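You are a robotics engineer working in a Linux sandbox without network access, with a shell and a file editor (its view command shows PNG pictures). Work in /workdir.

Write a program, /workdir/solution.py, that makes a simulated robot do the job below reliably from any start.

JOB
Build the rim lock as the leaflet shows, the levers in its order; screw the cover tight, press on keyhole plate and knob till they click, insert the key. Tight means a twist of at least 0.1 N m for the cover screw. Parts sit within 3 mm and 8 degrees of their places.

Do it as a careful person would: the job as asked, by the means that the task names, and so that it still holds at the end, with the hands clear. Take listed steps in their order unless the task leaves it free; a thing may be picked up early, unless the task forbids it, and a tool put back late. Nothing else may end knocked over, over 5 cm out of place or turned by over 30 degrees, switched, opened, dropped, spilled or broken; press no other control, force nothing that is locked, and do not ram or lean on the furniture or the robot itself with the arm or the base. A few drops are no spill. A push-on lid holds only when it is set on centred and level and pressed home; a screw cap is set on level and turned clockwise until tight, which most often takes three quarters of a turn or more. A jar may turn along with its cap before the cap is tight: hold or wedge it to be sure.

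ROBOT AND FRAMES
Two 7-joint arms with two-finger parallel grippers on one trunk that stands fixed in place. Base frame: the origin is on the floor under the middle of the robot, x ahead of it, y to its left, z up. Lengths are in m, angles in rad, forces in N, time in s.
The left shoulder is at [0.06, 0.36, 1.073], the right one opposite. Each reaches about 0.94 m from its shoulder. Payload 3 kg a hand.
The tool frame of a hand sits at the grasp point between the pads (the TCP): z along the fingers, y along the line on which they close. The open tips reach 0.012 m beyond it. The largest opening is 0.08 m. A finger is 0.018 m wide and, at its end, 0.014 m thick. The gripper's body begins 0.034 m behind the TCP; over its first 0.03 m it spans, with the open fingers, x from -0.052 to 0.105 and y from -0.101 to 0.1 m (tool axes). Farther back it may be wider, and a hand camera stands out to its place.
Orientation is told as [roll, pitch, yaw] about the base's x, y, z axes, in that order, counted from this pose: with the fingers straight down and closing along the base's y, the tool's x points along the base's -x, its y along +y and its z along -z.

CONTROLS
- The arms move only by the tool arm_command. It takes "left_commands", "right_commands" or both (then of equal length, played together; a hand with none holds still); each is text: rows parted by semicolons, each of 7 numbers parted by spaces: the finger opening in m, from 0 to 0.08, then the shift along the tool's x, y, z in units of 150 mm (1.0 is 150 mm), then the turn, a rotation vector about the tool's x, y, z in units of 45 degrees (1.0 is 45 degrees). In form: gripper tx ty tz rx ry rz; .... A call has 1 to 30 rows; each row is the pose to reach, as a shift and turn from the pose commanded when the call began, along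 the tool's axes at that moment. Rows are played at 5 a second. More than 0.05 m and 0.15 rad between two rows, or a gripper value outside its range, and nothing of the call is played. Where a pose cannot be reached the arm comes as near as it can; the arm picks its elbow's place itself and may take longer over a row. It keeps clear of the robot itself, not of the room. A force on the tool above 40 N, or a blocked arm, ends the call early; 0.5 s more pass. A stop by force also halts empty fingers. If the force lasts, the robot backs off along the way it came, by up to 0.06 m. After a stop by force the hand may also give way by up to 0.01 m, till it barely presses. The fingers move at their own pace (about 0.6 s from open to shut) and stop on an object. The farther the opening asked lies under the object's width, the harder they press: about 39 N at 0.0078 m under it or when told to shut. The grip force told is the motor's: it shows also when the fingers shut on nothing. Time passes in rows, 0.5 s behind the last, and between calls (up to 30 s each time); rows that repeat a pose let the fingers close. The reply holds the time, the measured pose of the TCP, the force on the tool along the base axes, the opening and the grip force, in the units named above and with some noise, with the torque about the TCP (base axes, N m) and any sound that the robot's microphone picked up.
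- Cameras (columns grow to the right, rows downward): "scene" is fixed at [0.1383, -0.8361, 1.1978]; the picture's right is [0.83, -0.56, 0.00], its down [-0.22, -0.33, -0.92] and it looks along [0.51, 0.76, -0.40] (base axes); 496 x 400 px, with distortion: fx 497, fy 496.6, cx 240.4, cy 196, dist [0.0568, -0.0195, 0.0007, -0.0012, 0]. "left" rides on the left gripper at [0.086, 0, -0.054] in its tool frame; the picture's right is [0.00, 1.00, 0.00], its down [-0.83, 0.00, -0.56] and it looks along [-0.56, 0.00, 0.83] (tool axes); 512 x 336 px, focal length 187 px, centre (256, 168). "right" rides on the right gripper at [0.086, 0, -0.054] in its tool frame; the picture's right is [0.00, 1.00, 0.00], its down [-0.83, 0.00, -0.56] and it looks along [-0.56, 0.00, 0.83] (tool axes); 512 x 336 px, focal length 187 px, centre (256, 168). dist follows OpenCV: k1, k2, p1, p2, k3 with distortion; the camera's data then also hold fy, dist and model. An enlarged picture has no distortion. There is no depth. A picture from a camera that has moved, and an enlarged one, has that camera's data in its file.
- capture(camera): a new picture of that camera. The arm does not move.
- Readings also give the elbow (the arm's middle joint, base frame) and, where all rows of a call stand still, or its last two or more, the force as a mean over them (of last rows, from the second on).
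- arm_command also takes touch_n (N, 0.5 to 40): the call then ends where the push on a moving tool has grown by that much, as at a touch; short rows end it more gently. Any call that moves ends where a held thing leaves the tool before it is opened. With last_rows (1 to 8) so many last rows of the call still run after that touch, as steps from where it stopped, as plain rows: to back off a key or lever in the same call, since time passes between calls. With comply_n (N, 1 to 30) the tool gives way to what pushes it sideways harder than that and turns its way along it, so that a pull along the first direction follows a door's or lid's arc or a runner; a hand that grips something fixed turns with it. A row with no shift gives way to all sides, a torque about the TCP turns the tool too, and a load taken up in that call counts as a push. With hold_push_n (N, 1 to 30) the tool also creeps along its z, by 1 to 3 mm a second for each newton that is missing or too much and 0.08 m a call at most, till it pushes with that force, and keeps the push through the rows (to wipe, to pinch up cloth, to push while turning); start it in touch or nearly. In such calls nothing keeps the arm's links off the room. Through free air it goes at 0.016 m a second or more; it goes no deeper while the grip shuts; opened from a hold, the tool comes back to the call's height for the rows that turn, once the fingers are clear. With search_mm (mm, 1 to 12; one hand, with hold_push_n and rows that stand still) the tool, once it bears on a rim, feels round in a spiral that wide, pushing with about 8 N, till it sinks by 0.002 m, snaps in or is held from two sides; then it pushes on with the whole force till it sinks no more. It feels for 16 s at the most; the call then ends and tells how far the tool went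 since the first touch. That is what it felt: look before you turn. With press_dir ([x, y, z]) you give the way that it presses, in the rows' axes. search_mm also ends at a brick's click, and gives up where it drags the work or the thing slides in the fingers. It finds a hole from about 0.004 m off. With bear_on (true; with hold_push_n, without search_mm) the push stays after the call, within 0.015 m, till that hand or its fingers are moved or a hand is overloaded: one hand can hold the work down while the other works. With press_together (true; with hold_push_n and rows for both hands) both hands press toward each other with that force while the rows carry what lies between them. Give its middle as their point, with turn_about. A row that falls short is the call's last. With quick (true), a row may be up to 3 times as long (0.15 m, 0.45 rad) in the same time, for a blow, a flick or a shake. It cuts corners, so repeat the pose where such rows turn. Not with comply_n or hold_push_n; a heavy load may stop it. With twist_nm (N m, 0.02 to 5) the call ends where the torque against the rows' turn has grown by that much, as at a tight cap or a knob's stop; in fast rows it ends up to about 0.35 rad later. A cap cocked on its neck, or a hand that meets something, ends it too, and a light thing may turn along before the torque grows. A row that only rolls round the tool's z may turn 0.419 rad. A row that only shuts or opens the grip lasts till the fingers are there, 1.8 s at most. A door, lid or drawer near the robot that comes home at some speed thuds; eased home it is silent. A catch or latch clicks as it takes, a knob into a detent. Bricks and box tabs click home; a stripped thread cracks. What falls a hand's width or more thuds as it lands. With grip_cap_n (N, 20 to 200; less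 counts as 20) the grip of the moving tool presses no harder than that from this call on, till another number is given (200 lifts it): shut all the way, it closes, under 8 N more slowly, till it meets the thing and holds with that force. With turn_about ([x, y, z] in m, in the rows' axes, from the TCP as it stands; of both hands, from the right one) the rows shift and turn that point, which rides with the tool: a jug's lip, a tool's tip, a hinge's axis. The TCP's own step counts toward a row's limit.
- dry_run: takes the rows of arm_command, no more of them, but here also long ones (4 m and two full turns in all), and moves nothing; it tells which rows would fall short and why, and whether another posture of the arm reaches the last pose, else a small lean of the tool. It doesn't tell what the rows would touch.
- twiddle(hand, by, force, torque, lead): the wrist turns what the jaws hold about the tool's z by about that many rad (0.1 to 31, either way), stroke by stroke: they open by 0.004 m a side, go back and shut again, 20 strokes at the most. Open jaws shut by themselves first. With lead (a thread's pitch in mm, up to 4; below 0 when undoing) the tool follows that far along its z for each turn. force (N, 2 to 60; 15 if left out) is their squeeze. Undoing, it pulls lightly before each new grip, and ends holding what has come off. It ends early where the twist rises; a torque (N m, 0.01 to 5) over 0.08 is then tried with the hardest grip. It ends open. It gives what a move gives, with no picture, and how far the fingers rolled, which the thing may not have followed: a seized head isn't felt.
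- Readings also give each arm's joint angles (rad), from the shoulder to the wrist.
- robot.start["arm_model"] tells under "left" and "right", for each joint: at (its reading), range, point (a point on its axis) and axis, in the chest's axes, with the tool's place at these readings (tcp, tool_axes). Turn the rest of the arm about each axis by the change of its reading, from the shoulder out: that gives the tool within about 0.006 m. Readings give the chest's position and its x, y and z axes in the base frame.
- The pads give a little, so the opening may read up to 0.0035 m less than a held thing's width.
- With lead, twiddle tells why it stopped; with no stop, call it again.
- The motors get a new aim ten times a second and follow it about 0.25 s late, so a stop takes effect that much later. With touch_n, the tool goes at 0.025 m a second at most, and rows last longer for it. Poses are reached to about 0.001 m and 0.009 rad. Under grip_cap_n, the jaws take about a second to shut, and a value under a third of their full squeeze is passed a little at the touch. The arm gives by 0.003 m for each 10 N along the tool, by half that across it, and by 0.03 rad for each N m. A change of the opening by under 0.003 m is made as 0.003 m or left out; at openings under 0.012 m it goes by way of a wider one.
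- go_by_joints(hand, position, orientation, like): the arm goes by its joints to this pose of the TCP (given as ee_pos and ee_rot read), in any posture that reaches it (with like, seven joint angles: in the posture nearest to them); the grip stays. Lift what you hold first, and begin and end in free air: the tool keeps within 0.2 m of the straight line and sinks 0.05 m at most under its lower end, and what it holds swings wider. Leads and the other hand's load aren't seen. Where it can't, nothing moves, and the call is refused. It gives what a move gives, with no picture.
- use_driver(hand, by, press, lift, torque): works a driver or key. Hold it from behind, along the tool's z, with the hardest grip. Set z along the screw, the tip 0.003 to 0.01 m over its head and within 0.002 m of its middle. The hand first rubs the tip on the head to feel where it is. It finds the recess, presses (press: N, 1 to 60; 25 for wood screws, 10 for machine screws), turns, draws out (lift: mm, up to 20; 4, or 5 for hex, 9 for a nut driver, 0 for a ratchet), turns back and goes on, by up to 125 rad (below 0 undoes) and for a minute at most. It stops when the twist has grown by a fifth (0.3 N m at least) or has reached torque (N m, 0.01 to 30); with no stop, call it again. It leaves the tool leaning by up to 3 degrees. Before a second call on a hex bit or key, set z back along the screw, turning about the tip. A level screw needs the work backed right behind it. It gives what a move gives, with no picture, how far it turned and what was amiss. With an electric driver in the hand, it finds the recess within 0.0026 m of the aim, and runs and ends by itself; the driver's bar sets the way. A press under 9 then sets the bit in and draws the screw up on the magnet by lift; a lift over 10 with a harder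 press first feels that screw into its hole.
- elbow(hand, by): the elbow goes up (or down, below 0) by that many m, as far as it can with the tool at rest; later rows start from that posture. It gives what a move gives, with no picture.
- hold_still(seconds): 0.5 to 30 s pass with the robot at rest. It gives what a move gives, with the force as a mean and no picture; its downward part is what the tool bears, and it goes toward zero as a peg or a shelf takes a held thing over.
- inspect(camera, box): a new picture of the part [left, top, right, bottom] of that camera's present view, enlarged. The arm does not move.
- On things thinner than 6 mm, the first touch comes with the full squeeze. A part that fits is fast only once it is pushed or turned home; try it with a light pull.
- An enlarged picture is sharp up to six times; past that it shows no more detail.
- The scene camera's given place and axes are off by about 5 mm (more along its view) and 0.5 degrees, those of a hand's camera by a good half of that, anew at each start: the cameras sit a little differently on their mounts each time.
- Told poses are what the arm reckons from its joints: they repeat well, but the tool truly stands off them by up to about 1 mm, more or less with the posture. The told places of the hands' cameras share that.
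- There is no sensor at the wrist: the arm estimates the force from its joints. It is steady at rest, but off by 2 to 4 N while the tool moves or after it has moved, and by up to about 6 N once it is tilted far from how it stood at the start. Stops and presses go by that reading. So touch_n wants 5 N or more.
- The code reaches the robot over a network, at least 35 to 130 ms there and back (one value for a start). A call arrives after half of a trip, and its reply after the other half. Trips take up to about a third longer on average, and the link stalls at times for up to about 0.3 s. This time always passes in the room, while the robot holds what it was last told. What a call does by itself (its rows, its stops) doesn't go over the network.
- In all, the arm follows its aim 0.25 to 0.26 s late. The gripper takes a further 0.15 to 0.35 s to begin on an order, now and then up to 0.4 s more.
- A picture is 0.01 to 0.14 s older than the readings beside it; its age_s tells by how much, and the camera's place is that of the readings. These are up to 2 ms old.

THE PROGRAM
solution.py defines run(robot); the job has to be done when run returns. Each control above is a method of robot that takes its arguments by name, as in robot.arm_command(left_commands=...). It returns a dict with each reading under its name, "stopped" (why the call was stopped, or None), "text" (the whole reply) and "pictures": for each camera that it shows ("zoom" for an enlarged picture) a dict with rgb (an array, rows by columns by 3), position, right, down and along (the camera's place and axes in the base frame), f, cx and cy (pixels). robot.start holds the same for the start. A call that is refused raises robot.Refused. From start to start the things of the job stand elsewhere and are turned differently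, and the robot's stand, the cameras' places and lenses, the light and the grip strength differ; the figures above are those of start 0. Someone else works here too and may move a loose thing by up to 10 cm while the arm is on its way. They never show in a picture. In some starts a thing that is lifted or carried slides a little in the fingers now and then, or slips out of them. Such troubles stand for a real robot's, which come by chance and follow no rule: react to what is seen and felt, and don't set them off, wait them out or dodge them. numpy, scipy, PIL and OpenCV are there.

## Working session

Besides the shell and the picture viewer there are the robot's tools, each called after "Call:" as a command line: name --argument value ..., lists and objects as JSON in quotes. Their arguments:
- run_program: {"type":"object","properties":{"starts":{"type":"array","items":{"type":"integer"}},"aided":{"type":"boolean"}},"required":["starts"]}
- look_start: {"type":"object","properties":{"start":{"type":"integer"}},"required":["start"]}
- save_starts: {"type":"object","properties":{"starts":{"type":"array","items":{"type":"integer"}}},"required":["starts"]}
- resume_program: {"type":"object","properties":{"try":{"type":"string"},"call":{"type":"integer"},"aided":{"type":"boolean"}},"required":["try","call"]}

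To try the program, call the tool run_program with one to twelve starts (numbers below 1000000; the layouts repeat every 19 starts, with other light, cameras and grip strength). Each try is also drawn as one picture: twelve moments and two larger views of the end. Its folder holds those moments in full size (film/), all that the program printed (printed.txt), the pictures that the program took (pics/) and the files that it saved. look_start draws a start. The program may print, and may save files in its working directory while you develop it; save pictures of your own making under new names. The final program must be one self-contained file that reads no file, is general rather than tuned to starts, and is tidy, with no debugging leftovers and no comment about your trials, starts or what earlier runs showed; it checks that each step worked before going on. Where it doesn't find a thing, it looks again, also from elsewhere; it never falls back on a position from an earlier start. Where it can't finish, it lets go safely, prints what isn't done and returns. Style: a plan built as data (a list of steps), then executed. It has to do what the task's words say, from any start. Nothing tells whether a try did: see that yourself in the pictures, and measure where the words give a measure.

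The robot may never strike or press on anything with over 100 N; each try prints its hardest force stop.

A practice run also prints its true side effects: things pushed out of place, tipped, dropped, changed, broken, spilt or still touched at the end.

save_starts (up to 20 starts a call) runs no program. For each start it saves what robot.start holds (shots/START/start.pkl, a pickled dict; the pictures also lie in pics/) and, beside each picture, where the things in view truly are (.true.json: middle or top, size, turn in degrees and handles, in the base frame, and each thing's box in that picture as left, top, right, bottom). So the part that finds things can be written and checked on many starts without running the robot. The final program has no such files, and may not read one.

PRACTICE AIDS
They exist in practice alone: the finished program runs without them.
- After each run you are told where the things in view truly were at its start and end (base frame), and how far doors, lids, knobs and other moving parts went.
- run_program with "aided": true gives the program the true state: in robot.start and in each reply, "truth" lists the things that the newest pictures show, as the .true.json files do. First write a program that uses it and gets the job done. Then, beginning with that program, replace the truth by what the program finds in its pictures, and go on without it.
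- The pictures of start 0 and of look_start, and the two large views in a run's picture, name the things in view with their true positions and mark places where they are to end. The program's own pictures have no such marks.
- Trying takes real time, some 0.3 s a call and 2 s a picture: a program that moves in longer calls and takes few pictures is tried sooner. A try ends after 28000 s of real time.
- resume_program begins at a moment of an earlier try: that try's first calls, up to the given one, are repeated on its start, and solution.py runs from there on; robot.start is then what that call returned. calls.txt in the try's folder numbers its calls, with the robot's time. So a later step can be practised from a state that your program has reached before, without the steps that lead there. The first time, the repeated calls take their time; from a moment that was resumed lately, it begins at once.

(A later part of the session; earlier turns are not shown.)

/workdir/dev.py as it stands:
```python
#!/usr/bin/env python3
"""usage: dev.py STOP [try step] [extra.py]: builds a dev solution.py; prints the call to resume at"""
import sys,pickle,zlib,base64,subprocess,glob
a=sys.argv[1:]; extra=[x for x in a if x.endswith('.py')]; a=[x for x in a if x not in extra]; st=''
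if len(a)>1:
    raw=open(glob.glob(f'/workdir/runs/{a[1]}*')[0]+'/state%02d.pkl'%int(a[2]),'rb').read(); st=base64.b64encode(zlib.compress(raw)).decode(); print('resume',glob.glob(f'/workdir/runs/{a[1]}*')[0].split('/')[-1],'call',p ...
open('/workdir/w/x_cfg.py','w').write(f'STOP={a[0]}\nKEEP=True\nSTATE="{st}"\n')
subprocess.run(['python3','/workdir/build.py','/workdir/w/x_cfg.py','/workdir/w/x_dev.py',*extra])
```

```bash
cd /workdir && cat src/c_vision.py src/d_arm.py
```

```text
from a_geometry import *

# ----------------------------------------------------------------------------
# Finding a shape's pose from the edges in pictures
# ----------------------------------------------------------------------------


class Picture:
    """One picture with its camera's pose; `blockers` lists the (shape, pose) pairs in the way."""

    DIRECTIONS = 12
    FAINT = 0.04

    def __init__(self, data, correction=np.eye(4)):
        self.rgb, self.focal = data["rgb"], float(data["f"])
        self.centre = np.array([data["cx"], data["cy"]], np.float32) - 0.5
        axes = Rotation.from_matrix(np.c_[data["right"], data["down"], data["along"]])
        self.told = pose(1000 * np.asarray(data["position"]), axes.as_matrix())
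        self.camera = self.told @ correction
        self.blockers = []
        image = cv2.GaussianBlur(np.sqrt(self.rgb.astype(np.float32) + 6), (0, 0), 0.9)
        self.gx = cv2.Sobel(image, cv2.CV_32F, 1, 0, scale=1 / 8)
        self.gy = cv2.Sobel(image, cv2.CV_32F, 0, 1, scale=1 / 8)
        self._distances = None

    def pixels(self, local):
        return self.centre + local[..., :2] * (self.focal / np.maximum(local[..., 2:], 1))

    def project(self, points):
        return self.pixels(apply(inverse(self.camera), points))

    def inside(self, pixels, border=2):
        size = np.array(self.rgb.shape[1::-1])
        return ((pixels >= border) & (pixels <= size - 1 - border)).all(-1)

    def on_plane(self, pixels, z):
        """Where the rays through these pixels meet the level plane at height z."""
        rays = np.c_[(np.atleast_2d(pixels) - self.centre) / self.focal,
                     np.ones(len(np.atleast_2d(pixels)))] @ self.camera[:3, :3].T
        return self.camera[:3, 3] + rays * ((z - self.camera[2, 3]) / rays[:, 2:])

    def unblocked(self, points, margin=0.5):
        free = self.inside(self.project(points))
        for shape, place in self.blockers:
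            back = inverse(place)
            free[free] = ~shape.hides(apply(back, points[free]),
                                      apply(back, self.camera[:3, 3]), margin)
        return free

    def edges_of(self, shape, place):
        """The shape's edge points that show here, and their normals in the picture."""
        shown = shape.seen_from(apply(inverse(place), self.camera[:3, 3]))
        shown = shown[self.unblocked(apply(place, shape.points[shown]))]
        points = shape.points[shown]
        along = (self.project(apply(place, points + 0.05 * shape.tangents[shown]))
                 - self.project(apply(place, points)))
        length = np.linalg.norm(along, axis=1)
        keep = length > 0.3 * np.max(length, initial=0)
        return points[keep], unit(along[keep]) @ np.array([[0.0, 1.0], [-1.0, 0.0]])

    def nearest_edges(self, pixels, normals, reach):
        """Offset along each normal to the best edge within reach (px), and its strength."""
        steps = np.arange(-int(reach) - 2, int(reach) + 3)
        where = (pixels[:, None] + steps[None, :, None] * normals[:, None]).astype(np.float32)
        gx, gy = (cv2.remap(g, where[..., 0], where[..., 1], cv2.INTER_LINEAR)
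                  for g in (self.gx, self.gy))
        nx, ny = normals[:, 0, None, None], normals[:, 1, None, None]
        across = np.linalg.norm(gx * nx + gy * ny, axis=2)
        along = np.linalg.norm(gx * ny - gy * nx, axis=2)[:, 1:-1]
        before, here, after = across[:, :-2], across[:, 1:-1], across[:, 2:]
        peak = (here > before) & (here >= after) & (here > self.FAINT) & (along < 0.6 * here)
        offset = steps[1:-1] + 0.5 * (before - after) / np.minimum(before - 2 * here + after, -1e-6)
        strength = np.where(peak, here / (here + 0.15), 0)
        best = (strength * np.exp(-2 * (offset / (reach + 1)) ** 2)).argmax(1)
        rows = np.arange(len(pixels))
        return offset[rows, best], strength[rows, best]

    def edge_distances(self):
        """For each direction, a map of the distance (px) to the nearest edge of that direction."""
        if self._distances is None:
            xx, yy, xy = ((a * b).sum(2) for a, b in
                          ((self.gx, self.gx), (self.gy, self.gy), (self.gx, self.gy)))
            angle = 0.5 * np.arctan2(2 * xy, xx - yy)
            size = np.sqrt(0.5 * (xx + yy + np.hypot(xx - yy, 2 * xy)))
            floor = max(0.09, 3.5 * float(np.median(size)))
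            dx, dy = ((400 * size * f(angle)).astype(np.int16) for f in (np.cos, np.sin))
            edges = cv2.Canny(dx, dy, 400 * floor, 640 * floor, L2gradient=True) > 0
            maps = []
            for k in range(self.DIRECTIONS):
                fits = edges & (np.abs(wrap(np.degrees(angle) - 180 * k / self.DIRECTIONS, 180)) < 16)
                maps.append(cv2.distanceTransform((~fits).astype(np.uint8), cv2.DIST_L2, 3))
            self._distances = np.minimum(maps, 1000)
        return self._distances


def resampled(source, target, size):
    """A picture as another lens at the same place would show it, and which pixels it covers."""
    scale = target["f"] / source["f"]
    offset = [target[key] - scale * source[key] + (scale - 1) / 2 for key in ("cx", "cy")]
    mapping = np.c_[scale * np.eye(2), offset]
    rgb = source["rgb"].astype(np.float32)
    covered = cv2.warpAffine(np.ones(rgb.shape[:2], np.uint8), mapping, size, flags=cv2.INTER_NEAREST)
    return cv2.warpAffine(rgb, mapping, size, borderMode=cv2.BORDER_REPLICATE), covered > 0


def grid(*spans):
    """All shifts on a grid; each span is (reach, step) for one axis."""
    axes = [np.arange(-(reach // step), reach // step + 1) * step for reach, step in spans]
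    shifts = np.stack(np.meshgrid(*axes, indexing="ij"), -1).reshape(-1, len(spans))
    return np.pad(shifts, ((0, 0), (0, 3 - len(spans))))


def edge_support(picture, shape, place, shifts, slack):
    """For each shift of the place: how many of the shape's edge points meet an edge, and of how many."""
    points, normals = picture.edges_of(shape, place)
    total = len(points)
    if not total:
        return np.zeros(len(shifts)), 0
    maps = picture.edge_distances()
    local = apply(inverse(picture.camera) @ place, points).astype(np.float32)
    moves = (shifts @ picture.camera[:3, :3]).astype(np.float32)
    which = np.round(np.arctan2(normals[:, 1], normals[:, 0]) / np.pi * len(maps)).astype(int) % len(maps)
    spread = max(1.0, slack * picture.focal / np.median(local[:, 2]))
    support, kept = np.zeros(len(shifts)), np.arange(len(shifts))
    for count in (24, 160):
        some = np.unique(np.linspace(0, total - 1, count).astype(int))
        pixels = np.rint(picture.pixels(local[some] + moves[kept, None])).astype(np.int32)
        u = np.clip(pixels[..., 0], 0, maps.shape[2] - 1)
        v = np.clip(pixels[..., 1], 0, maps.shape[1] - 1)
        near = 1 / (1 + (maps[which[some], v, u] / spread) ** 2) ** 2
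        mean = np.where((u == pixels[..., 0]) & (v == pixels[..., 1]), near, 0.15).mean(1)
        support[kept] = mean * (0.8 if count == 24 else 1)
        kept = kept[np.argsort(-mean)[:150 + len(shifts) // 30]]
    return support * total, total


def best_guesses(pictures, shape, places, shifts, slack, count=4):
    """Tries every shift (base axes) of every place; gives the best poses that differ."""
    scores = np.zeros((len(places), len(shifts)), np.float32)
    for row, place in enumerate(places):
        support, totals = zip(*(edge_support(picture, shape, place, shifts, slack) for picture in pictures))
        scores[row] = sum(support) / (sum(totals) + 10)
    guesses = []
    probe = shape.corners[:: 1 + len(shape.corners) // 20]
    for index in np.argsort(-scores, axis=None)[:100 * count]:
        row, column = np.unravel_index(index, scores.shape)
        guess = pose(shifts[column]) @ places[row]
        if all(np.abs(apply(guess, probe) - apply(other, probe)).max() > 2.5 * slack
               for other in guesses):
            guesses.append(guess)
        if len(guesses) == count:
            break
    return guesses


class Fit:
    """A fitted pose; `share` is the part of the expected edges that was found."""

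    def __init__(self, place, share, count):
        self.pose, self.share, self.count = place, share, count
        self.score = share * count / (count + 20)


def refine(pictures, shape, guess, doubt, reaches=(2.0, 1.2, 0.8, 0.5, 0.35, 0.3),
           prior=None, frame=np.eye(4)):
    """Pulls the shape onto the edges.

    `doubt` gives the spread (mm, degrees) round the prior pose, along and about the axes of
    `frame`, which is given in the shape's frame.
    """
    anchor = (guess if prior is None else prior) @ frame
    stiffness = 1 / np.r_[doubt[:3], np.radians(doubt[3:])] ** 2
    place, back = guess @ frame, inverse(frame)
    share, count = 0.0, 0
    for reach in reaches:
        slopes, misses, weights, limits = [], [], [], []
        for picture in pictures:
            points, normals = picture.edges_of(shape, place @ back)
            if not len(points):
                continue
            points = apply(back, points)
            view = inverse(picture.camera) @ place
            local = apply(view, points)
            scale = picture.focal / local[:, 2]
            offset, strength = picture.nearest_edges(picture.pixels(local), normals,
                                                     max(1.0, reach * np.median(scale)))
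            pull = np.c_[normals, -(normals * local[:, :2]).sum(1) / local[:, 2]] @ view[:3, :3]
            slopes.append(np.c_[pull, np.cross(points, pull)])
            misses.append(offset / scale)
            weights.append(strength / (0.2 ** 2 + (1.0 / scale) ** 2))
            limits.append(np.maximum(reach, 1.5 / scale))
        if not slopes:
            return Fit(guess, 0.0, 0)
        slope, miss, weight, limit = map(np.concatenate, (slopes, misses, weights, limits))
        weight *= min(1, 60 / max(np.count_nonzero(weight), 1))
        drift, step = to_vector(inverse(anchor) @ place), np.zeros(6)
        for _ in range(5):
            trust = weight / (1 + ((miss - slope @ step) / (0.4 * limit)) ** 2) ** 2
            step = np.linalg.solve(slope.T @ (slope * trust[:, None]) + np.diag(stiffness),
                                   slope.T @ (trust * miss) - stiffness * drift)
        place = place @ from_vector(step)
        found = (weight > 0) & (np.abs(miss - slope @ step) < 0.7 * limit)
        share, count = found.mean(), int(found.sum())
    return Fit(place @ back, share, count)


def best_fit(pictures, shape, guesses, doubt, **options):
    fits = [refine(pictures, shape, guess, doubt, **options) for guess in guesses]
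    return max(fits, key=lambda fit: fit.score)


def search(picture, kind, area, heights, rests=(np.eye(4),), count=6):
    """Fits of a kind of thing anywhere in an area (x0, x1, y0, y1), the best first."""
    shape = kind.shape
    slack = float(np.clip(shape.radius / 14, 1.5, 6))
    step = np.degrees(2 * slack / shape.radius)
    cells = np.maximum(np.round(np.diff(area)[::2] / max(170, 2.5 * shape.radius)), 1).astype(int)
    reach = np.diff(area)[::2] / cells / 2
    shifts = grid((reach[0] + slack, 1.5 * slack), (reach[1] + slack, 1.5 * slack))
    places = []
    for rest in rests:
        period = kind.period if tilt_of(rest) % 180 < 1 else 360
        yaws = np.linspace(0, period, int(period / step) + 1, endpoint=False)
        centred = shift(*-apply(rest, shape.middle)[:2]) @ rest
        places += [flat(area[0] + (2 * i + 1) * reach[0], area[2] + (2 * j + 1) * reach[1], z, yaw) @ centred
                   for i in range(cells[0]) for j in range(cells[1]) for z in heights for yaw in yaws]
    reaches = (2 * slack, 1.5 * slack, slack, 1.2, 0.8, 0.6)
    fits = [refine([picture], shape, guess, [10, 10, 0.5, 0.2, 0.2, 10], reaches, frame=level_frame(guess))
            for guess in best_guesses([picture], shape, places, shifts, slack, count)]
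    return sorted(fits, key=lambda fit: -fit.score)


def level_frame(place):
    """The base's axes, told in the frame of a thing at this pose."""
    return pose(rotation=place[:3, :3].T)
from b_models import *
from c_vision import *

# ----------------------------------------------------------------------------
# One arm with its gripper and camera
# ----------------------------------------------------------------------------


class Arm:
    """`aim` is the commanded pose and `pose` the one read back; both are the TCP's."""

    LONGEST = 714.0
    WRIST = (-105.0, 200.0)
    VIEW = np.array([512, 336])
    FOCAL = 186.7

    def __init__(self, robot, side):
        self.robot, self.side = robot, side
        self.sign = 1 if side == "left" else -1
        self.shoulder = np.array([60.0, 360.0 * self.sign, 1073.0])
        self.correction, self.offset = np.eye(4), np.zeros(3)
        self.read(robot.start)
        self.aim, self.opening = self.pose, min(self.width, 80.0)

    def read(self, reply):
        angles = Rotation.from_euler("xyz", reply[f"{self.side}_ee_rot"])
        position = 1000 * np.array(reply[f"{self.side}_ee_pos"]) + self.offset
        self.pose = pose(position, angles.as_matrix()) @ DOWN
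        self.width = 1000 * reply[f"{self.side}_gripper_width"]
        self.force = np.array(reply[f"{self.side}_wrist_force"])
        self.text = reply.get("text", "")
        return reply

    # -- reach

    def stretch(self, tool):
        """How far the wrist would be from the shoulder."""
        back = self.shoulder - tool[:3, 3]
        along = -back @ tool[:3, 2]
        return np.hypot(np.sqrt(max(back @ back - along ** 2, 0)) - 88, along - 207)

    def roll(self, tool):
        """The hand's yaw from the arm's direction, counted within the wrist's range."""
        ahead = tool[:3, 3] - self.shoulder
        yaw = yaw_of(upright(tool) @ DOWN) - np.degrees(np.arctan2(ahead[1], ahead[0]))
        middle = np.mean(self.WRIST)
        return wrap(-self.sign * yaw - middle) + middle

    def strain(self, tool):
        """How far the wrist would be turned from its handiest angle."""
        return abs(self.roll(tool) - 30)

    def reaches(self, tool):
        return self.stretch(tool) < self.LONGEST and self.WRIST[0] < self.roll(tool) < self.WRIST[1]

    # -- moving

    def way(self, start, end, step, angle=7.0):
        """Poses along a straight line; the hand turns the way that its wrist allows."""
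        swing = wrap(yaw_of(upright(end)) - yaw_of(upright(start)))
        swing += 360 * round((-self.sign * (self.roll(end) - self.roll(start)) - swing) / 360)
        lean = to_vector(inverse(turn("z", swing) @ start) @ end)[3:]
        travel = end[:3, 3] - start[:3, 3]
        turning = abs(swing) + np.degrees(np.linalg.norm(lean))
        count = int(max(np.linalg.norm(travel) / step, turning / angle)) + 1
        poses = [pose(start[:3, 3] + share * travel,
                      (turn("z", share * swing) @ start @ from_vector(np.r_[0, 0, 0, share * lean]))[:3, :3])
                 for share in np.arange(1, count + 1) / count]
        return [self.within_reach(between) for between in poses[:-1]] + [end]

    def within_reach(self, tool):
        inward = unit((self.shoulder - tool[:3, 3]) * (1, 1, 0))
        return pose(inward * max(self.stretch(tool) - self.LONGEST - 2, 0)) @ tool

    def play(self, poses, **options):
        """Plays the poses as rows; tells whether all of them were reached."""
        for first in range(0, len(poses), 20):
            batch = poses[first:first + 20]
            rows = (to_vector(inverse(self.aim) @ target) / np.repeat([150, np.pi / 4], 3) for target in batch)
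            text = ";".join(" ".join(f"{value:.5f}" for value in (self.opening / 1000, *row)) for row in rows)
            reply = self.read(self.robot.arm_command(**{f"{self.side}_commands": text}, **options))
            self.aim = batch[-1]
            if reply["stopped"] or "out of reach" in self.text:
                self.aim = self.pose
                return False
        return True

    def move(self, *targets, step=40.0, **options):
        poses, start = [], self.aim
        for target in targets:
            poses += self.way(start, target, step)
            start = target
        return self.play(poses + [start], **options)

    def settle(self, target, within, tries=6):
        """Comes to the target from aside till it is met, since the joints ignore very small steps."""
        command = target
        for _ in range(tries):
            self.play([shift(2, 2, 4) @ command @ from_vector(np.r_[0, 0, 0, 0.008, 0.008, 0.015]), command, command])
            miss = (target - self.pose)[:3, 3]
            if np.hypot(*miss[:2]) < within:
                break
            command = pose(0.5 * miss) @ command

    def lower(self, depth, force=7.0):
        """Goes straight down by this depth, or till the push has grown by the force."""
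        depths = np.linspace(0, depth, int(depth / 1.8) + 2)[1:]
        return self.play([lifted(self.aim, -down) for down in (*depths, depth)], touch_n=force)

    def set_opening(self, width):
        width = float(np.clip(width, 0, 80))
        if width != self.opening:
            self.opening = width
            self.play([self.aim])

    # -- looking

    def camera(self):
        return self.pose @ MOUNT @ self.correction

    def window(self, points):
        """The part of the camera's view (left, top, right, bottom) that holds these points."""
        local = apply(inverse(self.camera()), points)
        pixels = self.VIEW / 2 + self.FOCAL * local[:, :2] / np.maximum(local[:, 2:], 10)
        return np.r_[np.clip(pixels.min(0), 0, self.VIEW), np.clip(pixels.max(0), 0, self.VIEW)]

    def enlarged(self, window):
        share = np.clip(((window[2:] - window[:2]) / self.VIEW).max(), 1 / 6, 1)
        size = np.ceil(share * self.VIEW)
        corner = np.clip(np.round((window[:2] + window[2:] - size) / 2), 0, self.VIEW - size)
        reply = self.robot.inspect(camera=self.side, box=[int(v) for v in (*corner, *(corner + size))])
        return reply["pictures"]["zoom"]

    def picture(self, data):
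        """The picture; the arm's poses are shifted to agree with its camera's told place."""
        picture = Picture(data, self.correction)
        picture.tool = picture.told @ inverse(MOUNT)
        change = picture.tool[:3, 3] - self.pose[:3, 3]
        self.offset, self.aim, self.pose = self.offset + change, pose(change) @ self.aim, picture.tool
        picture.blockers = fingers_at(picture.tool, self.width)
        return picture

    def look(self, points, margin=4.0):
        """One enlarged picture that holds these points."""
        around = np.vstack([points + margin * np.array(way) for way in np.vstack([np.eye(3), -np.eye(3)])])
        return self.picture(self.enlarged(self.window(around)))

    def panorama(self, points, zoom):
        """One picture of these points, put together from enlarged ones."""
        window = self.window(points)
        corner, size = np.floor(window[:2]), np.ceil(window[2:] - window[:2])
        data = self.robot.capture(camera=self.side)["pictures"][self.side]
        whole = dict(data, f=zoom * data["f"], cx=zoom * (data["cx"] - corner[0]),
                     cy=zoom * (data["cy"] - corner[1]))
        extent = tuple(int(v) for v in zoom * size)
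        blurred = resampled(data, whole, extent)[0]
        rgb, tile = blurred.copy(), self.VIEW / zoom
        counts = np.ceil((size - 4) / (tile - 4)).astype(int)
        for x in np.linspace(0, max(size[0] - tile[0], 0), counts[0]):
            for y in np.linspace(0, max(size[1] - tile[1], 0), counts[1]):
                start = corner + (x, y)
                piece, covered = resampled(self.enlarged(np.r_[start, start + tile]), whole, extent)
                gain = np.median((blurred[covered] + 1) / (piece[covered] + 1), axis=0)
                rgb[covered] = gain * piece[covered]
        return self.picture(dict(whole, rgb=np.clip(rgb, 0, 255).astype(np.uint8)))

    def calibrate(self):
        """Finds how the camera sits on its mount from its view of the open fingers."""
        self.correction, pictures = np.eye(4), []
        for _, place in fingers_at(self.pose, self.width):
            picture = self.look(apply(place, FINGER.corners[FINGER.corners[:, 2] > -10]), margin=7)
            finger = inverse(self.pose) @ place
            picture.camera, picture.blockers = MOUNT, []
            pictures.append((picture, finger))
        pair = Shape.joined([(FINGER, finger) for _, finger in pictures])
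        pictures = [picture for picture, _ in pictures]
        guesses = best_guesses(pictures, pair, [np.eye(4)], grid((9, 1), (9, 1), (9, 1)), 0.7)
        fit = best_fit(pictures, pair, guesses, [5, 5, 5, 0.4, 0.4, 0.4])
        self.correction = inverse(MOUNT) @ inverse(fit.pose) @ MOUNT
        return fit.share > 0.7
```

```bash
cd /workdir && cat src/e_bench.py src/f_lookout.py
```

```text
from d_arm import *

# ----------------------------------------------------------------------------
# What is known of the things on the bench, and which grasps that leaves
# ----------------------------------------------------------------------------


class Setback(Exception):
    """Something did not go as planned; the step starts again from a fresh look."""


class Relief:
    """A height map of the table and the bodies on it, each widened by the margin."""

    CORNER, EXTENT, STEP = np.array([450.0, -750.0]), np.array([750.0, 1500.0]), 0.05

    def __init__(self, bodies, margin):
        self.cell = max(0.2, margin / 4)
        self.heights = np.zeros((self.EXTENT / self.cell).astype(int), np.uint16)
        solids = [apply(place, solid) for shape, place in bodies for solid in shape.volumes]
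        for solid in sorted(solids, key=lambda corners: corners[:, 2].max()):
            outline = cv2.convexHull(np.ascontiguousarray(self.cells(solid)[:, ::-1]))
            top = int(max(solid[:, 2].max() - TABLE, 0) / self.STEP)
            cv2.fillConvexPoly(self.heights, outline, top)
            cv2.polylines(self.heights, [outline], True, top, 1 + int(2 * margin / self.cell))

    def cells(self, points):
        return np.rint((points[..., :2] - self.CORNER) / self.cell).astype(np.int32)

    def clearance(self, points):
        """How far the points could sink before one of them touches."""
        cells = np.clip(self.cells(points), 0, np.array(self.heights.shape) - 1)
        return (points[..., 2] - TABLE - self.STEP * self.heights[cells[..., 0], cells[..., 1]]).min(-1)


@dataclass
class Grasp:
    """`tool` is the tool's pose in the part's frame; the part goes from `source` to `target`."""
    grip: Grip
    tool: np.ndarray
    source: np.ndarray
    target: np.ndarray
    opening: float

    def lean(self):
        return tilt_of(self.tool @ DOWN)


class Bench:
    """`loose` holds poses in the base frame, `built` the poses of fitted parts in the case."""

    def __init__(self):
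        self.loose, self.built = {}, {}

    def pose(self, name):
        return self.loose["case"] @ self.built[name] if name in self.built else self.loose[name]

    def load_of(self, name):
        """The things that ride on this one."""
        if name == "case":
            return list(self.built)
        if name != "rack":
            return []
        return [part for part, place in RACK_PLACES.items() if part in self.loose
                and np.linalg.norm((self.loose[part] - self.loose[name] @ place)[:3, 3]) < 8]

    def put(self, name, place):
        """Notes a thing's new pose; what rides on it goes along."""
        for part in set(self.load_of(name)) & set(self.loose):
            self.loose[part] = place @ inverse(self.loose[name]) @ self.loose[part]
        self.loose[name] = place

    def bodies(self, *without):
        return [(KINDS[name].shape, self.pose(name))
                for name in (*self.loose, *self.built) if name not in without]


class Planner:
    """Finds grasps of one part that the arms reach and the other things leave room for."""

    FRONT = 575.0
    RELEASE = 2.4
    ROOMY, TIGHT = 1.5, 0.0

    def __init__(self, bench, name):
        self.bench, self.name = bench, name
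        self.kind, others = KINDS[name], bench.bodies(name)
        self.reliefs = {margin: Relief(others, margin) for margin in (self.ROOMY, self.TIGHT, 3.0)}

    def has_room(self, arm, tool, openings, margin):
        """Whether the hand can come straight down to this pose."""
        return (arm.reaches(tool) and arm.reaches(lifted(tool, 60))
                and all(self.reliefs[margin].clearance(apply(tool, finger_points(opening))) > 0.3
                        for opening in openings)
                and self.reliefs[3.0].clearance(apply(tool, PALM_SKIN)) > 2.5)

    def easiest(self, arm, place, tool, openings, margin):
        """Among the part's alike poses, the handiest that leaves the hand room."""
        places = sorted(self.kind.alike(place), key=lambda alike: arm.strain(alike @ tool))
        return next((alike for alike in places if self.has_room(arm, alike @ tool, openings, margin)), None)

    def holds(self, arm, place, grips):
        """The ways to hold the part as (grip, tool pose, margin), the plainest first."""
        ranked = []
        for rank, grip in enumerate(grips):
            for flip, lean in product((0, 180), grip.leans()):
                tool = grip.tool(flip, lean)
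                strain = min(arm.strain(alike @ tool) for alike in self.kind.alike(place)[::3])
                cost = 8 * rank / max(len(grips) - 1, 1) + max(lean, -2.5 * lean) + strain / 15
                ranked += [(cost, grip, tool, self.ROOMY), (cost + 10, grip, tool, self.TIGHT)]
        return [row[1:] for row in sorted(ranked, key=lambda row: row[0])]

    def grasps(self, arm, source, target, grips=None):
        """The grasps with which this arm can take the part from source to target; None is anywhere."""
        for grip, tool, margin in self.holds(arm, source if target is None else target, grips or self.kind.grips):
            end = None
            if target is not None:
                end = self.easiest(arm, target, tool, [grip.width, grip.width + self.RELEASE], margin)
                if end is None:
                    continue
            if source is None:
                yield Grasp(grip, tool, None, end, grip.width + 12)
                continue
            for gap in (12, 7, 4) if margin else (7, 4, self.RELEASE):
                start = self.easiest(arm, source, tool, [grip.width, grip.width + gap], margin)
                if start is not None:
                    yield Grasp(grip, tool, start, end, grip.width + gap)
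                    break

    def free_places(self):
        """Poses on the bare table between the arms, those with most room round them first."""
        relief, shape = self.reliefs[3.0], self.kind.shape
        room = relief.cell * cv2.distanceTransform((relief.heights == 0).astype(np.uint8), cv2.DIST_L2, 3)
        outline, shifts = shape.points[::1 + len(shape.points) // 80], grid((90, 10), (120, 10))
        ranked = []
        for yaw in range(-180, 180, 15) if self.kind.period else [0]:
            place = flat(680, 20, TABLE, yaw) @ shift(*-shape.middle[:2])
            points = apply(place, outline) + shifts[:, None]
            cells = relief.cells(points)
            gaps = np.minimum(room[cells[..., 0], cells[..., 1]], points[..., 0] - self.FRONT).min(1)
            ranked += [(min(gap, 30) - 0.03 * np.linalg.norm(move) - 0.03 * abs(wrap(yaw + 90)), move, place)
                       for gap, move in zip(gaps, shifts) if gap > 3]
        return (pose(move) @ place for _, move, place in sorted(ranked, key=lambda row: -row[0]))

    def hand_over(self, giver, taker, source, target):
        """A grasp with which one arm lays the part where the other can take it to the target."""
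        taking = list(islice(self.grasps(taker, None, target), 2))
        for grasp in islice(self.grasps(giver, source, None), 6):
            for place in islice(self.free_places(), 1500):
                grasp.target = self.easiest(giver, place, grasp.tool, [grasp.grip.width + 12], self.ROOMY)
                if grasp.target is not None and any(
                        self.easiest(taker, place, other.tool, [other.opening], self.ROOMY) is not None
                        for other in taking):
                    return grasp
        return None

    def slide(self, arm, distance):
        """A grasp that slides the thing toward the arm, by as much of the distance as there is room for."""
        source = self.bench.pose(self.name)
        relief = Relief(self.bench.bodies(self.name, *self.bench.load_of(self.name)), 4.0)
        toward = pose(unit((arm.shoulder - apply(source, self.kind.shape.middle)) * (1, 1, 0)))
        moves = sorted(product(np.arange(distance, 0, -4.0), (0, 12, -12, 25, -25, 45, -45)),
                       key=lambda move: -move[0] * np.cos(np.radians(move[1])))
        grasps = list(islice(self.grasps(arm, source, None, self.kind.handles), 12))
        for (length, angle), grasp in product(moves, grasps):
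            points = apply(source, np.vstack([self.kind.shape.points + (0, 0, 1.5),
                                              apply(grasp.tool, finger_points(grasp.opening)[::4])]))
            move = length * (turn("z", angle) @ toward)[:3, 3]
            if all(relief.clearance(points + share * move) > 0 for share in (1, 0.75, 0.5, 0.25)):
                grasp.target = pose(move) @ source
                return grasp
        return None
from e_bench import *

# ----------------------------------------------------------------------------
# Looking for things and measuring them
# ----------------------------------------------------------------------------

PAINTS = {"red": (1.0, 0.0, 0.0), "yellow": (1.0, 0.85, 0.0), "green": (0.0, 1.0, 0.2), "blue": (0.0, 0.25, 1.0)}
LEVERS = [f"{colour} lever" for colour in LEVER_COLOURS]


def colour_at(picture, points):
    pixels = picture.project(points)
    pixels = np.rint(pixels[picture.inside(pixels)]).astype(int)
    return np.median(picture.rgb[pixels[:, 1], pixels[:, 0]], axis=0) if len(pixels) else np.zeros(3)


def name_paints(samples):
    """Which lever each of five colour samples shows, and whether that is clear."""
    samples = np.asarray(samples, float) + 1
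    best = None
    for order in permutations(LEVER_COLOURS):
        tints = np.log(samples / samples[order.index("white")])
        tints -= tints.mean(1, keepdims=True)
        matches = [unit(tint) @ unit(PAINTS[colour] - np.mean(PAINTS[colour]))
                   for tint, colour in zip(tints, order) if colour != "white"]
        if best is None or sum(matches) > sum(best[0]):
            best = matches, order
    return [f"{colour} lever" for colour in best[1]], min(best[0]) > 0.7


class Lookout:
    """Keeps the bench's poses true to what the hands' cameras see."""

    SIDES = {
        "left": ((570, 970, 0, 470), {"tray": 0, "bolt": 0, "latch": 0, "follower": 0, "rose": 8}),
        "right": ((570, 970, -580, 30), {"case": 3, "mat": 0, "rack": 0, "cover": 0, "screwdriver": 0}),
    }
    FOUND, SEEN = 0.42, 0.45

    def __init__(self, bench, arms):
        self.bench, self.arms = bench, arms

    def screen(self, pictures, arm, *without):
        """Tells the pictures what stands in their way."""
        hands = [body for other in self.arms for body in fingers_at(other.pose, other.width)]
        hands += [(PALM, other.pose) for other in self.arms if other is not arm]
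        for picture in pictures:
            picture.blockers = hands + self.bench.bodies("mat", "leaflet", *without)
        return pictures

    def overview(self, arm, area, zoom=3):
        region = at_height(rectangle(area[0] - 20, area[1] + 20, area[2] - 30, area[3] + 30), TABLE)
        return arm.panorama(region, zoom)

    def survey(self, arm):
        """Notes what is still unknown on this arm's side; tells whether nothing is missing now."""
        area, heights = self.SIDES[arm.side]
        picture = self.overview(arm, area)
        for name, height in heights.items():
            if name not in self.bench.loose:
                fit = search(picture, KINDS[name], area, [TABLE + height])[0]
                if fit.score > self.FOUND:
                    self.bench.loose[name] = fit.pose
        wanted = list(heights)
        if "rack" in heights and "rack" in self.bench.loose:
            for name, place in RACK_PLACES.items():
                self.bench.loose.setdefault(name, self.bench.pose("rack") @ place)
        if "tray" in heights:
            wanted += LEVERS
            if LEVERS[0] not in self.bench.loose:
                self.find_levers(picture, area)
        return all(name in self.bench.loose for name in wanted)

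    def find_levers(self, picture, area):
        places = []
        for fit in search(picture, LEVER, area, [TABLE + 16], count=14):
            middle = apply(fit.pose, LEVER.shape.middle)
            if fit.score > self.FOUND and all(
                    np.linalg.norm(middle - apply(other, LEVER.shape.middle)) > 25 for other in places):
                places.append(fit.pose)
        if len(places) >= len(LEVERS):
            paint = grid((6, 1), (7, 1)) + (16, 0, 3)
            names, clear = name_paints([colour_at(picture, apply(place, paint)) for place in places[:5]])
            if clear:
                self.bench.loose.update(zip(names, places))

    def read_leaflet(self, arm):
        """The levers in the leaflet's order, from the icons of its five lever panels; None if unclear."""
        shape, sheet = KINDS["leaflet"].shape, flat(945, -80, TABLE + 8.4)
        picture = arm.panorama(apply(sheet, shape.corners * (1, 1.7, 1.1)), 3)
        guesses = best_guesses([picture], shape, [sheet @ turn("z", yaw) for yaw in np.arange(-16, 17, 1.5)],
                               grid((80, 4), (200, 4)), 3, 6)
        fit = best_fit([picture], shape, guesses, [10, 10, 1, 0.3, 0.3, 5], reaches=(6, 4, 3, 2, 1.5, 1.5))
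        paints = [apply(fit.pose @ LEANING, grid((1, 0.25), (1, 0.25)) + icon) for icon in LEVER_ICONS]
        if fit.share < 0.7 or not picture.unblocked(np.vstack(paints), 3).all():
            return None
        self.bench.loose["leaflet"] = fit.pose
        names, clear = name_paints([colour_at(picture, paint) for paint in paints])
        return names if clear else None

    def follow(self, pictures, name, guess, reach, swing, doubt):
        """Fits a thing that lies near its guessed pose, within `reach` mm and `swing` degrees."""
        kind = KINDS[name]
        slack = float(np.clip(reach / 8, 0.5, 1.5))
        step = np.degrees(2 * slack / kind.shape.radius)
        middle = pose(apply(guess, kind.shape.middle))
        places = [middle @ turn("z", yaw) @ inverse(middle) @ guess
                  for yaw in grid((swing if kind.period else 0, step))[:, 0]]
        guesses = best_guesses(pictures, kind.shape, places, grid((reach, slack), (reach, slack)), slack, 2)
        frame = pose(kind.shape.middle) @ level_frame(guess)
        return best_fit(pictures, kind.shape, guesses, doubt, frame=frame)

    def check(self, arm, name):
        """Measures a loose thing anew from close by; tells whether it is still about there."""
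        guess = self.bench.pose(name)
        pictures = self.screen([arm.look(apply(guess, KINDS[name].shape.corners), 8)], arm, name)
        fit = self.follow(pictures, name, guess, 6, 6, [3, 3, 0.6, 0.4, 0.4, 4])
        if fit.share > self.SEEN:
            self.bench.put(name, fit.pose)
        return fit.share > self.SEEN

    def view_lock(self, arms, points, *without):
        """Pictures of the lock and of these points; the first arm's tell where the lock is."""
        anchor = "cover" if "cover" in self.bench.built else "case"
        pictures = []
        for arm in arms:
            guess = self.bench.pose(anchor)
            pair = [arm.look(apply(guess, KINDS[anchor].shape.corners)), arm.look(points, 6)]
            self.screen(pair, arm, anchor, *without)
            fit = self.follow(pair, anchor, guess, 5, 3, [3, 3, 1.5, 0.5, 0.5, 3])
            if fit.share < self.SEEN:
                if arm is arms[0]:
                    raise Setback("the lock is not where it was")
                continue
            if arm is arms[0]:
                self.bench.put("case", fit.pose @ inverse(guess) @ self.bench.pose("case"))
            for picture in pair:
                picture.camera = self.bench.pose(anchor) @ inverse(fit.pose) @ picture.camera
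            pictures.append((arm, pair[1]))
        return pictures

    def screened(self, views, *without):
        return [self.screen([picture], arm, *without)[0] for arm, picture in views]

    def in_hand(self, views, name, tool, grasp):
        """Fits a held part, which may have slid or swung between the pads."""
        shape, pictures = KINDS[name].shape, self.screened(views, name)
        expected = tool @ inverse(grasp.tool)
        step = np.degrees(1.6 / shape.radius)
        places = [tool @ turn("y", swing) @ inverse(grasp.tool) for swing in grid((3 * step, step))[:, 0]]
        slides = grid((6, 0.75), (0, 1), (6, 0.75)) @ tool[:3, :3].T
        guesses = [expected, *best_guesses(pictures, shape, places, slides, 0.75, 2)]
        doubt = [1.5, 0.4, 1.5, 0.5, 2, 4 if grasp.grip.round else 0.7]
        return best_fit(pictures, shape, guesses, doubt, frame=grasp.tool)

    def in_lock(self, views, name):
        """Measures a fitted part anew; tells whether it shows about where it was."""
        fit = self.follow(self.screened(views, name), name, self.bench.pose(name), 2, 3,
                          [1.5, 1.5, 0.3, 0.7, 0.7, 3])
        if fit.share > self.SEEN:
            self.bench.built[name] = inverse(self.bench.pose("case")) @ fit.pose
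        return fit.share > self.SEEN
```

```bash
cd /workdir && cat src/g_locksmith.py src/h_plan.py; cat w/lg.sh w/fits.py w/dev.py; ls runs
```

```text
from f_lookout import *

# ----------------------------------------------------------------------------
# The skills
# ----------------------------------------------------------------------------


@dataclass
class Seat:
    """Where a part belongs in the case.

    It has to be lined up from `entry` mm above; `mates` are points of fitted parts, as
    (name, point), that it follows; `push` is the force that takes it home.
    """
    pose: np.ndarray
    entry: float
    mates: tuple = ()
    push: float = 7.0


class Locksmith:
    """The left hand brings the parts from its side and watches; the right one builds."""

    COMFORT = 780.0
    MOST_SLIDE = 44.0

    def __init__(self, robot):
        self.robot, self.bench = robot, Bench()
        self.left, self.right = Arm(robot, "left"), Arm(robot, "right")
        self.lookout = Lookout(self.bench, (self.left, self.right))
        self.seats, self.lever_order = {}, None
        self.holder = self.held = self.grasp = None

    # -- getting about

    def carry(self, arm, *targets, **options):
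        """Moves an arm; a part that it holds goes along."""
        done = arm.move(*targets, **options)
        self.note_hold()
        return done

    def note_hold(self):
        if self.held:
            self.bench.put(self.held, self.holder.pose @ inverse(self.grasp.tool))

    def travel(self, arm, goal):
        """Goes to the goal over all that is in the way, and no higher than needed."""
        points = np.vstack([finger_points(arm.width)[::6], PALM_SKIN[::3]])
        without = []
        if arm is self.holder:
            points = np.vstack([points, apply(inverse(self.grasp.tool), KINDS[self.held].shape.points[::3])])
            without = [self.held]
        relief = Relief(self.bench.bodies(*without), 8.0)
        start, height = arm.aim, max(arm.aim[2, 3], goal[2, 3])
        ends = [lifted(end, height - end[2, 3]) for end in (start, goal)]
        path = [ends[0], *arm.way(*ends, 6.0, 3.0)]
        rise = max(0.0, 9 - min(relief.clearance(apply(tool, points)) for tool in path))
        first, last = (arm.within_reach(lifted(end, rise)) for end in ends)
        if not self.carry(arm, first, first, last, last, goal):
            raise Setback(f"the {arm.side} arm was stopped on its way")

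    def park(self, arm):
        goal = flat(620, 330 * arm.sign, 930) @ DOWN
        if np.abs(arm.aim - goal).max() > 1:
            self.travel(arm, goal)

    def watch(self, point):
        """Puts the left camera where it sees this point from the side, under the right hand."""
        goal = flat(*point[:2], 850, -50) @ shift(x=-240) @ turn("y", -20) @ DOWN
        if np.abs(self.left.aim - goal).max() > 15:
            self.travel(self.left, goal)
        self.left.set_opening(80)

    # -- taking stock

    def take_stock(self):
        for arm in (self.left, self.right):
            arm.move(lifted(arm.aim, max(0, 1040 - arm.aim[2, 3])), flat(680, 235 * arm.sign, 1040) @ DOWN)
        for arm in (self.left, self.right):
            viewpoints = [flat(x, y * arm.sign, z, yaw * arm.sign) @ DOWN for x, y, z, yaw in
                          ((680, 235, 1040, 0), (700, 300, 1000, -35), (720, 200, 1060, 25), (620, 260, 960, 0))]
            if not any(arm.move(viewpoint) and arm.calibrate() for viewpoint in viewpoints):
                raise Setback(f"the {arm.side} camera does not show its fingers clearly")
            if not any(arm.move(viewpoint) and self.lookout.survey(arm) for viewpoint in viewpoints):
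                raise Setback(f"not all parts were found on the {arm.side}")

    def read_leaflet(self):
        arm = self.right
        self.left.move(flat(620, 330, 1000) @ DOWN)
        for x, y, z, pitch in ((720, -70, 1090, 30), (740, 0, 1060, 40), (740, -180, 1040, 40)):
            arm.move(flat(x, y, z) @ turn("y", -pitch) @ DOWN)
            self.lever_order = self.lookout.read_leaflet(arm)
            if self.lever_order:
                return
        raise Setback("the leaflet could not be read")

    # -- taking and leaving things

    def approach(self, arm, name, choose):
        """Comes over a thing and looks at it; gives the grasp chosen for where it lies now."""
        grasp = choose()
        for _ in range(3):
            if grasp is None:
                raise Setback(f"no way to take the {name}")
            over = lifted(grasp.source @ grasp.tool, 30)
            self.travel(arm, over)
            arm.set_opening(max(grasp.opening, 30))
            if not self.lookout.check(arm, name):
                raise Setback(f"the {name} is not where it was")
            grasp = choose()
            if grasp and np.abs(to_vector(inverse(over) @ grasp.source @ grasp.tool)[3:]).max() < 0.2:
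                return grasp
        raise Setback(f"the {name} does not lie still")

    def take(self, arm, name, choose):
        grasp = self.approach(arm, name, choose)
        tool = grasp.source @ grasp.tool
        arm.opening = grasp.opening
        arm.move(lifted(tool, 30), lifted(tool, 14))
        arm.lower(14)
        if arm.pose[2, 3] > tool[2, 3] + 2:
            arm.move(lifted(tool, 30))
            raise Setback(f"the fingers met something on their way to the {name}")
        arm.set_opening(0)
        if abs(arm.width - grasp.grip.width) > 3.5:
            arm.set_opening(grasp.opening)
            arm.move(lifted(tool, 30))
            raise Setback(f"the fingers did not shut on the {name}")
        self.holder, self.held, self.grasp = arm, name, grasp

    def let_go(self, gap, rise=30):
        arm = self.holder
        self.note_hold()
        self.holder = self.held = None
        arm.set_opening(arm.width + gap)
        arm.move(lifted(arm.aim, rise), step=8)

    def lay_down(self):
        arm, tool = self.holder, self.grasp.target @ self.grasp.tool
        self.travel(arm, lifted(tool, 8))
        arm.lower(8.5)
        self.let_go(8)

    def slide(self, arm, name, distance):
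        """Draws a thing toward the arm along the table."""
        self.take(arm, name, lambda: Planner(self.bench, name).slide(arm, distance))
        self.carry(arm, self.grasp.target @ inverse(self.grasp.source) @ arm.aim, step=4)
        self.let_go(6)

    def draw_near(self, name, far_point):
        """Slides the rack or the case till its farthest place is in easy reach of the right hand."""
        distance = np.linalg.norm((apply(self.bench.pose(name), far_point) - self.right.shoulder)[:2])
        if distance > self.COMFORT + 8:
            self.park(self.left)
            self.slide(self.right, name, min(distance - self.COMFORT, self.MOST_SLIDE))

    def fetch(self, name):
        """Gets a part into the right hand, by way of the left one where that is plainer."""
        def target():
            return self.target_of(name)

        def direct():
            return next(Planner(self.bench, name).grasps(self.right, self.bench.pose(name), target()), None)

        def by_left():
            return Planner(self.bench, name).hand_over(self.left, self.right, self.bench.pose(name), target())

        plainest = next(Planner(self.bench, name).grasps(self.right, None, target()), None)
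        if plainest is None:
            raise Setback(f"no way to put the {name} in its place")
        grasp = direct()
        if grasp is None or grasp.lean() > plainest.lean() + 4 and by_left():
            self.park(self.right)
            if by_left() is None:
                self.slide(self.left, name, 70)
            self.take(self.left, name, by_left)
            self.lay_down()
        self.park(self.left)
        self.take(self.right, name, direct)

    # -- building

    def target_of(self, name):
        """A part's seat in the base frame, moved as far as its mates sit off their own seats."""
        seat, change = self.seats[name], np.eye(4)
        if seat.mates:
            planned = np.array([apply(self.seats[mate].pose, point) for mate, point in seat.mates])
            actual = np.array([apply(self.bench.built[mate], point) for mate, point in seat.mates])
            a, b = ((points - points.mean(0)) @ (1, 1j, 0) for points in (planned, actual))
            change = (shift(*actual.mean(0)[:2]) @ turn("z", np.degrees(np.angle(np.vdot(a, b))))
                      @ shift(*-planned.mean(0)[:2]))
        return self.bench.pose("case") @ change @ seat.pose

    def aim_for(self, name):
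        """The tool's pose with the held part in its seat."""
        planned = self.grasp.target
        target = self.target_of(name)
        if not KINDS[name].period:
            target = target @ turn("z", yaw_of(inverse(target) @ planned))
        return min(KINDS[name].alike(target), key=lambda alike: abs(wrap(yaw_of(alike) - yaw_of(planned)))) @ self.grasp.tool

    def line_up(self, name):
        """Brings the held part over its seat, by what both cameras see of it and of the lock."""
        arm, seat, shape = self.right, self.seats[name], KINDS[name].shape
        for _ in range(3):
            mates = {mate for mate, _ in seat.mates}
            views = self.lookout.view_lock((arm, self.left), apply(self.bench.pose(name), shape.corners))
            self.note_hold()
            fit = self.lookout.in_hand(views, name, arm.pose, self.grasp)
            if fit.share < self.lookout.SEEN:
                raise Setback(f"the {name} is not in the hand as it was")
            self.grasp.tool = inverse(fit.pose) @ arm.pose
            self.note_hold()
            for mate in mates:
                self.lookout.in_lock(views, mate)
            goal = lifted(self.aim_for(name), seat.entry + 4)
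            corners = apply(fit.pose, shape.corners)
            if np.linalg.norm(apply(goal @ inverse(arm.pose), corners) - corners, axis=1).max() < 3:
                return
            self.carry(arm, goal)

    def insert(self, name):
        arm, seat = self.right, self.seats[name]
        self.travel(arm, lifted(self.aim_for(name), seat.entry + 4))
        self.watch(self.target_of(name)[:3, 3])
        for _ in range(3):
            self.line_up(name)
            home = self.aim_for(name)
            arm.settle(lifted(home, seat.entry + 1), 0.25)
            arm.lower(seat.entry + 1.5, seat.push)
            if arm.pose[2, 3] < home[2, 3] + 1.2:
                return
            self.carry(arm, lifted(home, seat.entry + 4), step=8)
        raise Setback(f"the {name} does not go into its place")

    def fit(self, name):
        if self.held != name:
            self.fetch(name)
        self.insert(name)
        self.let_go(Planner.RELEASE)
        del self.bench.loose[name]
        seat = inverse(self.bench.pose("case")) @ self.target_of(name)
        self.bench.built[name] = seat
        views = self.lookout.view_lock([self.right], apply(self.bench.pose(name), KINDS[name].shape.corners))
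        if not self.lookout.in_lock(views, name):
            raise Setback(f"the {name} does not show in its place")
from g_locksmith import *

# ----------------------------------------------------------------------------
# The plan
# ----------------------------------------------------------------------------


def seats(lever_order):
    """The parts in the leaflet's order, each with its place in the case."""
    square = ((-4, 0, 0), (4, 0, 0))
    return {
        "follower": Seat(flat(*HUB, FLOOR), 13),
        "latch": Seat(flat(0.2, 22, FLOOR), 22),
        "snib": Seat(flat(26, 54, FLOOR), 22),
        "spring": Seat(flat(-28, 22, FLOOR), 10),
        "bolt": Seat(flat(0.2, -14, FLOOR), 28),
        "link": Seat(flat(-28.9, 22, 11), 10, (("follower", (0, -16, 17)), ("latch", (-8, 0, 17)))),
        **{lever: Seat(flat(*PIVOT, 6 + 3 * level), 25 - 3 * level) for level, lever in enumerate(lever_order)},
        "cover": Seat(flat(0, 0, RIM), 7),
        "first screw": Seat(flat(*SCREW_POSTS[0], 16), 12),
        "second screw": Seat(flat(*SCREW_POSTS[1], 16), 12),
        "spindle": Seat(flat(*HUB, FLOOR), 25, tuple(("follower", point) for point in square)),
        "keyhole plate": Seat(flat(*KEYWAY, LID), 4.5, (("cover", (1, -38, 0)), ("cover", (19, -38, 0))), 30),
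        "rose": Seat(flat(*HUB, LID), 27, (("spindle", (0, 0, 50)),)),
        "key": Seat(flat(*KEYWAY, FLOOR), 31, (("keyhole plate", (0, 0, 6)),)),
        "knob": Seat(flat(*HUB, 36), 18, (("spindle", (0, 0, 50)),), 30),
    }
#!/bin/bash
# usage: lg.sh try from_step [to_step]: compact log
awk -v a=$2 -v b=${3:-$2} '/^STEP/{on=($2>=a&&$2<=b)} on' /workdir/runs/$1*/log.txt | sed -E "s/arm_com //; s/ +/ /g; s/\[ /[/g; s/ \]/]/g; s/\{'touch_n': ([0-9]+)(.0)?\}/T\1/; s/stopped in row ([0-9]+) \((\w+) hand\): the force on the tool changed by as much as was asked[^|]*/TOUCH@\1/; s/rows=/r/" | cut -c1-${W:-170}
from dev import *
r=glob.glob(f'/workdir/runs/{sys.argv[1]}*')[0]; ims=[cv2.imread(f'{r}/fit{int(n):03d}.jpg') for n in sys.argv[2:]]; rows=[[]]
for im in ims:
    if sum(i.shape[1] for i in rows[-1])+im.shape[1]>1560: rows.append([])
    rows[-1].append(im)
show(pad([pad(x,1) for x in rows if x],0),1560)
import sys,pickle,json,glob,time; sys.path.insert(0,'/workdir/src')
from e_bench import *
np.set_printoptions(suppress=True,linewidth=170,precision=2)
def pad(L,ax):
    m=max(i.shape[1-ax] for i in L)
    return np.concatenate([np.pad(i,[(0,m-i.shape[0]) if ax==1 else (0,0),(0,m-i.shape[1]) if ax==0 else (0,0),(0,0)]) for i in L],ax)
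def show(im,w=1500,name='v'):
    k=min(1,w/im.shape[1],1400/im.shape[0]); cv2.imwrite(f'/workdir/w/{name}.png',cv2.resize(im,None,fx=k,fy=k,interpolation=cv2.INTER_AREA))
def bgr(p): return np.ascontiguousarray((255*(p.rgb[:,:,::-1]/255.)**0.75).astype(np.uint8))
def load(d):
    T=d['told']; p=Picture(dict(rgb=d['rgb'],f=d['f'],cx=d['c'][0]+.5,cy=d['c'][1]+.5,position=T[:3,3]/1000,right=T[:3,0],down=T[:3,1],along=T[:3,2]),d['D'])
    p.tool=p.told@inverse(MOUNT); p.blockers=fingers_at(p.tool,d['width']); return p
def draw(p,sh,O,im=None,col=(0,0,255)):
    if im is None: im=bgr(p)
    for q in p.project(apply(O,p.edges_of(sh,O)[0])): cv2.circle(im,tuple((q*8).round().astype(int)),6,col,-1,cv2.LINE_AA,3)
    return im
def truth(s):
    d={}
    for f in glob.glob(f'/workdir/shots/{s%19}/pics/*.true.json'):
        for t in json.load(open(f))['things']: d[t['name']]=t
    return d
def loadfit(r,n):
    d=pickle.load(open(glob.glob(f'/workdir/runs/{r}*')[0]+'/fit%03d.pkl'%n,'rb')); P=[]
    for q in d['pics']:
        T=q['camera']; p=Picture(dict(rgb=cv2.imdecode(q['rgb'],1),f=q['f'],cx=q['c'][0]+.5,cy=q['c'][1]+.5,position=T[:3,3]/1000,right=T[:3,0],down=T[:3,1],along=T[:3,2]))
        p.blockers=[({'PALM':PALM,'FINGER':FINGER}.get(n) or KINDS[n].shape,T) for n,T in q['blockers']]; P.append(p)
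    return P,d
002_start0
003_start0
004_start0
005_start0
006_start0
007_start0
008_start0
010_start0
011_start0
012_start0
013_start0
014_start0
015_start0
016_start0
017_start0
```

```bash
cd /workdir && python3 dev.py 15 013 5
```

```text
1603 lines
resume 013_start0 call 117
```

Call:
resume_program --try "013_start0" --call 117

```text
start 0: the program ran to its end; ended at 261 s after 70 calls; force stops 0; side effects: none; picture: runs/018_start0/film.png
truly, at the start (base frame, m): rim lock case middle [0.783, -0.074, 0.758], turned -69.0 degrees; dead bolt middle [0.858, 0.135, 0.75], turned -96.0 degrees; red lever middle [0.678, 0.149, 0.757], turned -101.0 degrees; yellow lever middle [0.755, 0.239, 0.757], turned -101.0 degrees; green lever middle [0.621, 0.16, 0.757], turned -101.0 degrees; blue lever middle [0.698, 0.251, 0.757], turned -101.0 degrees; white lever middle [0.735, 0.137, 0.757], turned -101.0 degrees; bevelled latch middle [0.845, 0.304, 0.749], turned -95.0 degrees; brass follower middle [0.657, 0.389, 0.75], turned -71.0 degrees; latch spring middle [0.83, -0.258, 0.759], turned -92.0 degrees; copper link middle [0.785, -0.282, 0.758], turned -92.0 degrees; snib slide middle [0.828, -0.314, 0.758], turned -92.0 degrees; black lock cover middle [0.698, -0.454, 0.746], turned -82.0 degrees; square spindle middle [0.664, -0.242, 0.773], turned -92.0 degrees; brass rose middle [0.646, 0.261, 0.752], turned -101.0 degrees; long door key middle [0.664, -0.315, 0.786], turned -92.0 degrees
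truly, at the end (base frame, m): rim lock case middle [0.743, -0.089, 0.758], turned -69.0 degrees; dead bolt middle [0.858, 0.135, 0.75], turned -96.0 degrees; red lever middle [0.678, 0.149, 0.757], turned -101.0 degrees; yellow lever middle [0.755, 0.239, 0.757], turned -101.0 degrees; green lever middle [0.621, 0.16, 0.757], turned -101.0 degrees; blue lever middle [0.698, 0.251, 0.757], turned -101.0 degrees; white lever middle [0.735, 0.137, 0.757], turned -101.0 degrees; bevelled latch middle [0.78, -0.116, 0.755], turned -69.0 degrees; brass follower middle [0.756, -0.031, 0.756], turned -69.0 degrees; latch spring middle [0.83, -0.258, 0.759], turned -92.0 degrees; copper link middle [0.785, -0.282, 0.758], turned -92.0 degrees; snib slide middle [0.803, -0.094, 0.756], turned -70.0 degrees; black lock cover middle [0.698, -0.454, 0.746], turned -82.0 degrees; square spindle middle [0.664, -0.242, 0.773], turned -92.0 degrees; brass rose middle [0.646, 0.261, 0.752], turned -101.0 degrees; long door key middle [0.664, -0.315, 0.786], turned -92.0 degrees
5 latch [0.45 0.23 0.13] [0.3  0.01 0.22] 134
6 snib [0.49 0.74 0.07] [-0.13 -0.17 -0.82] 218
step 7 SETBACK no way to take the spring
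step 7 SETBACK no way to take the spring
stopped before 7 243 s
```

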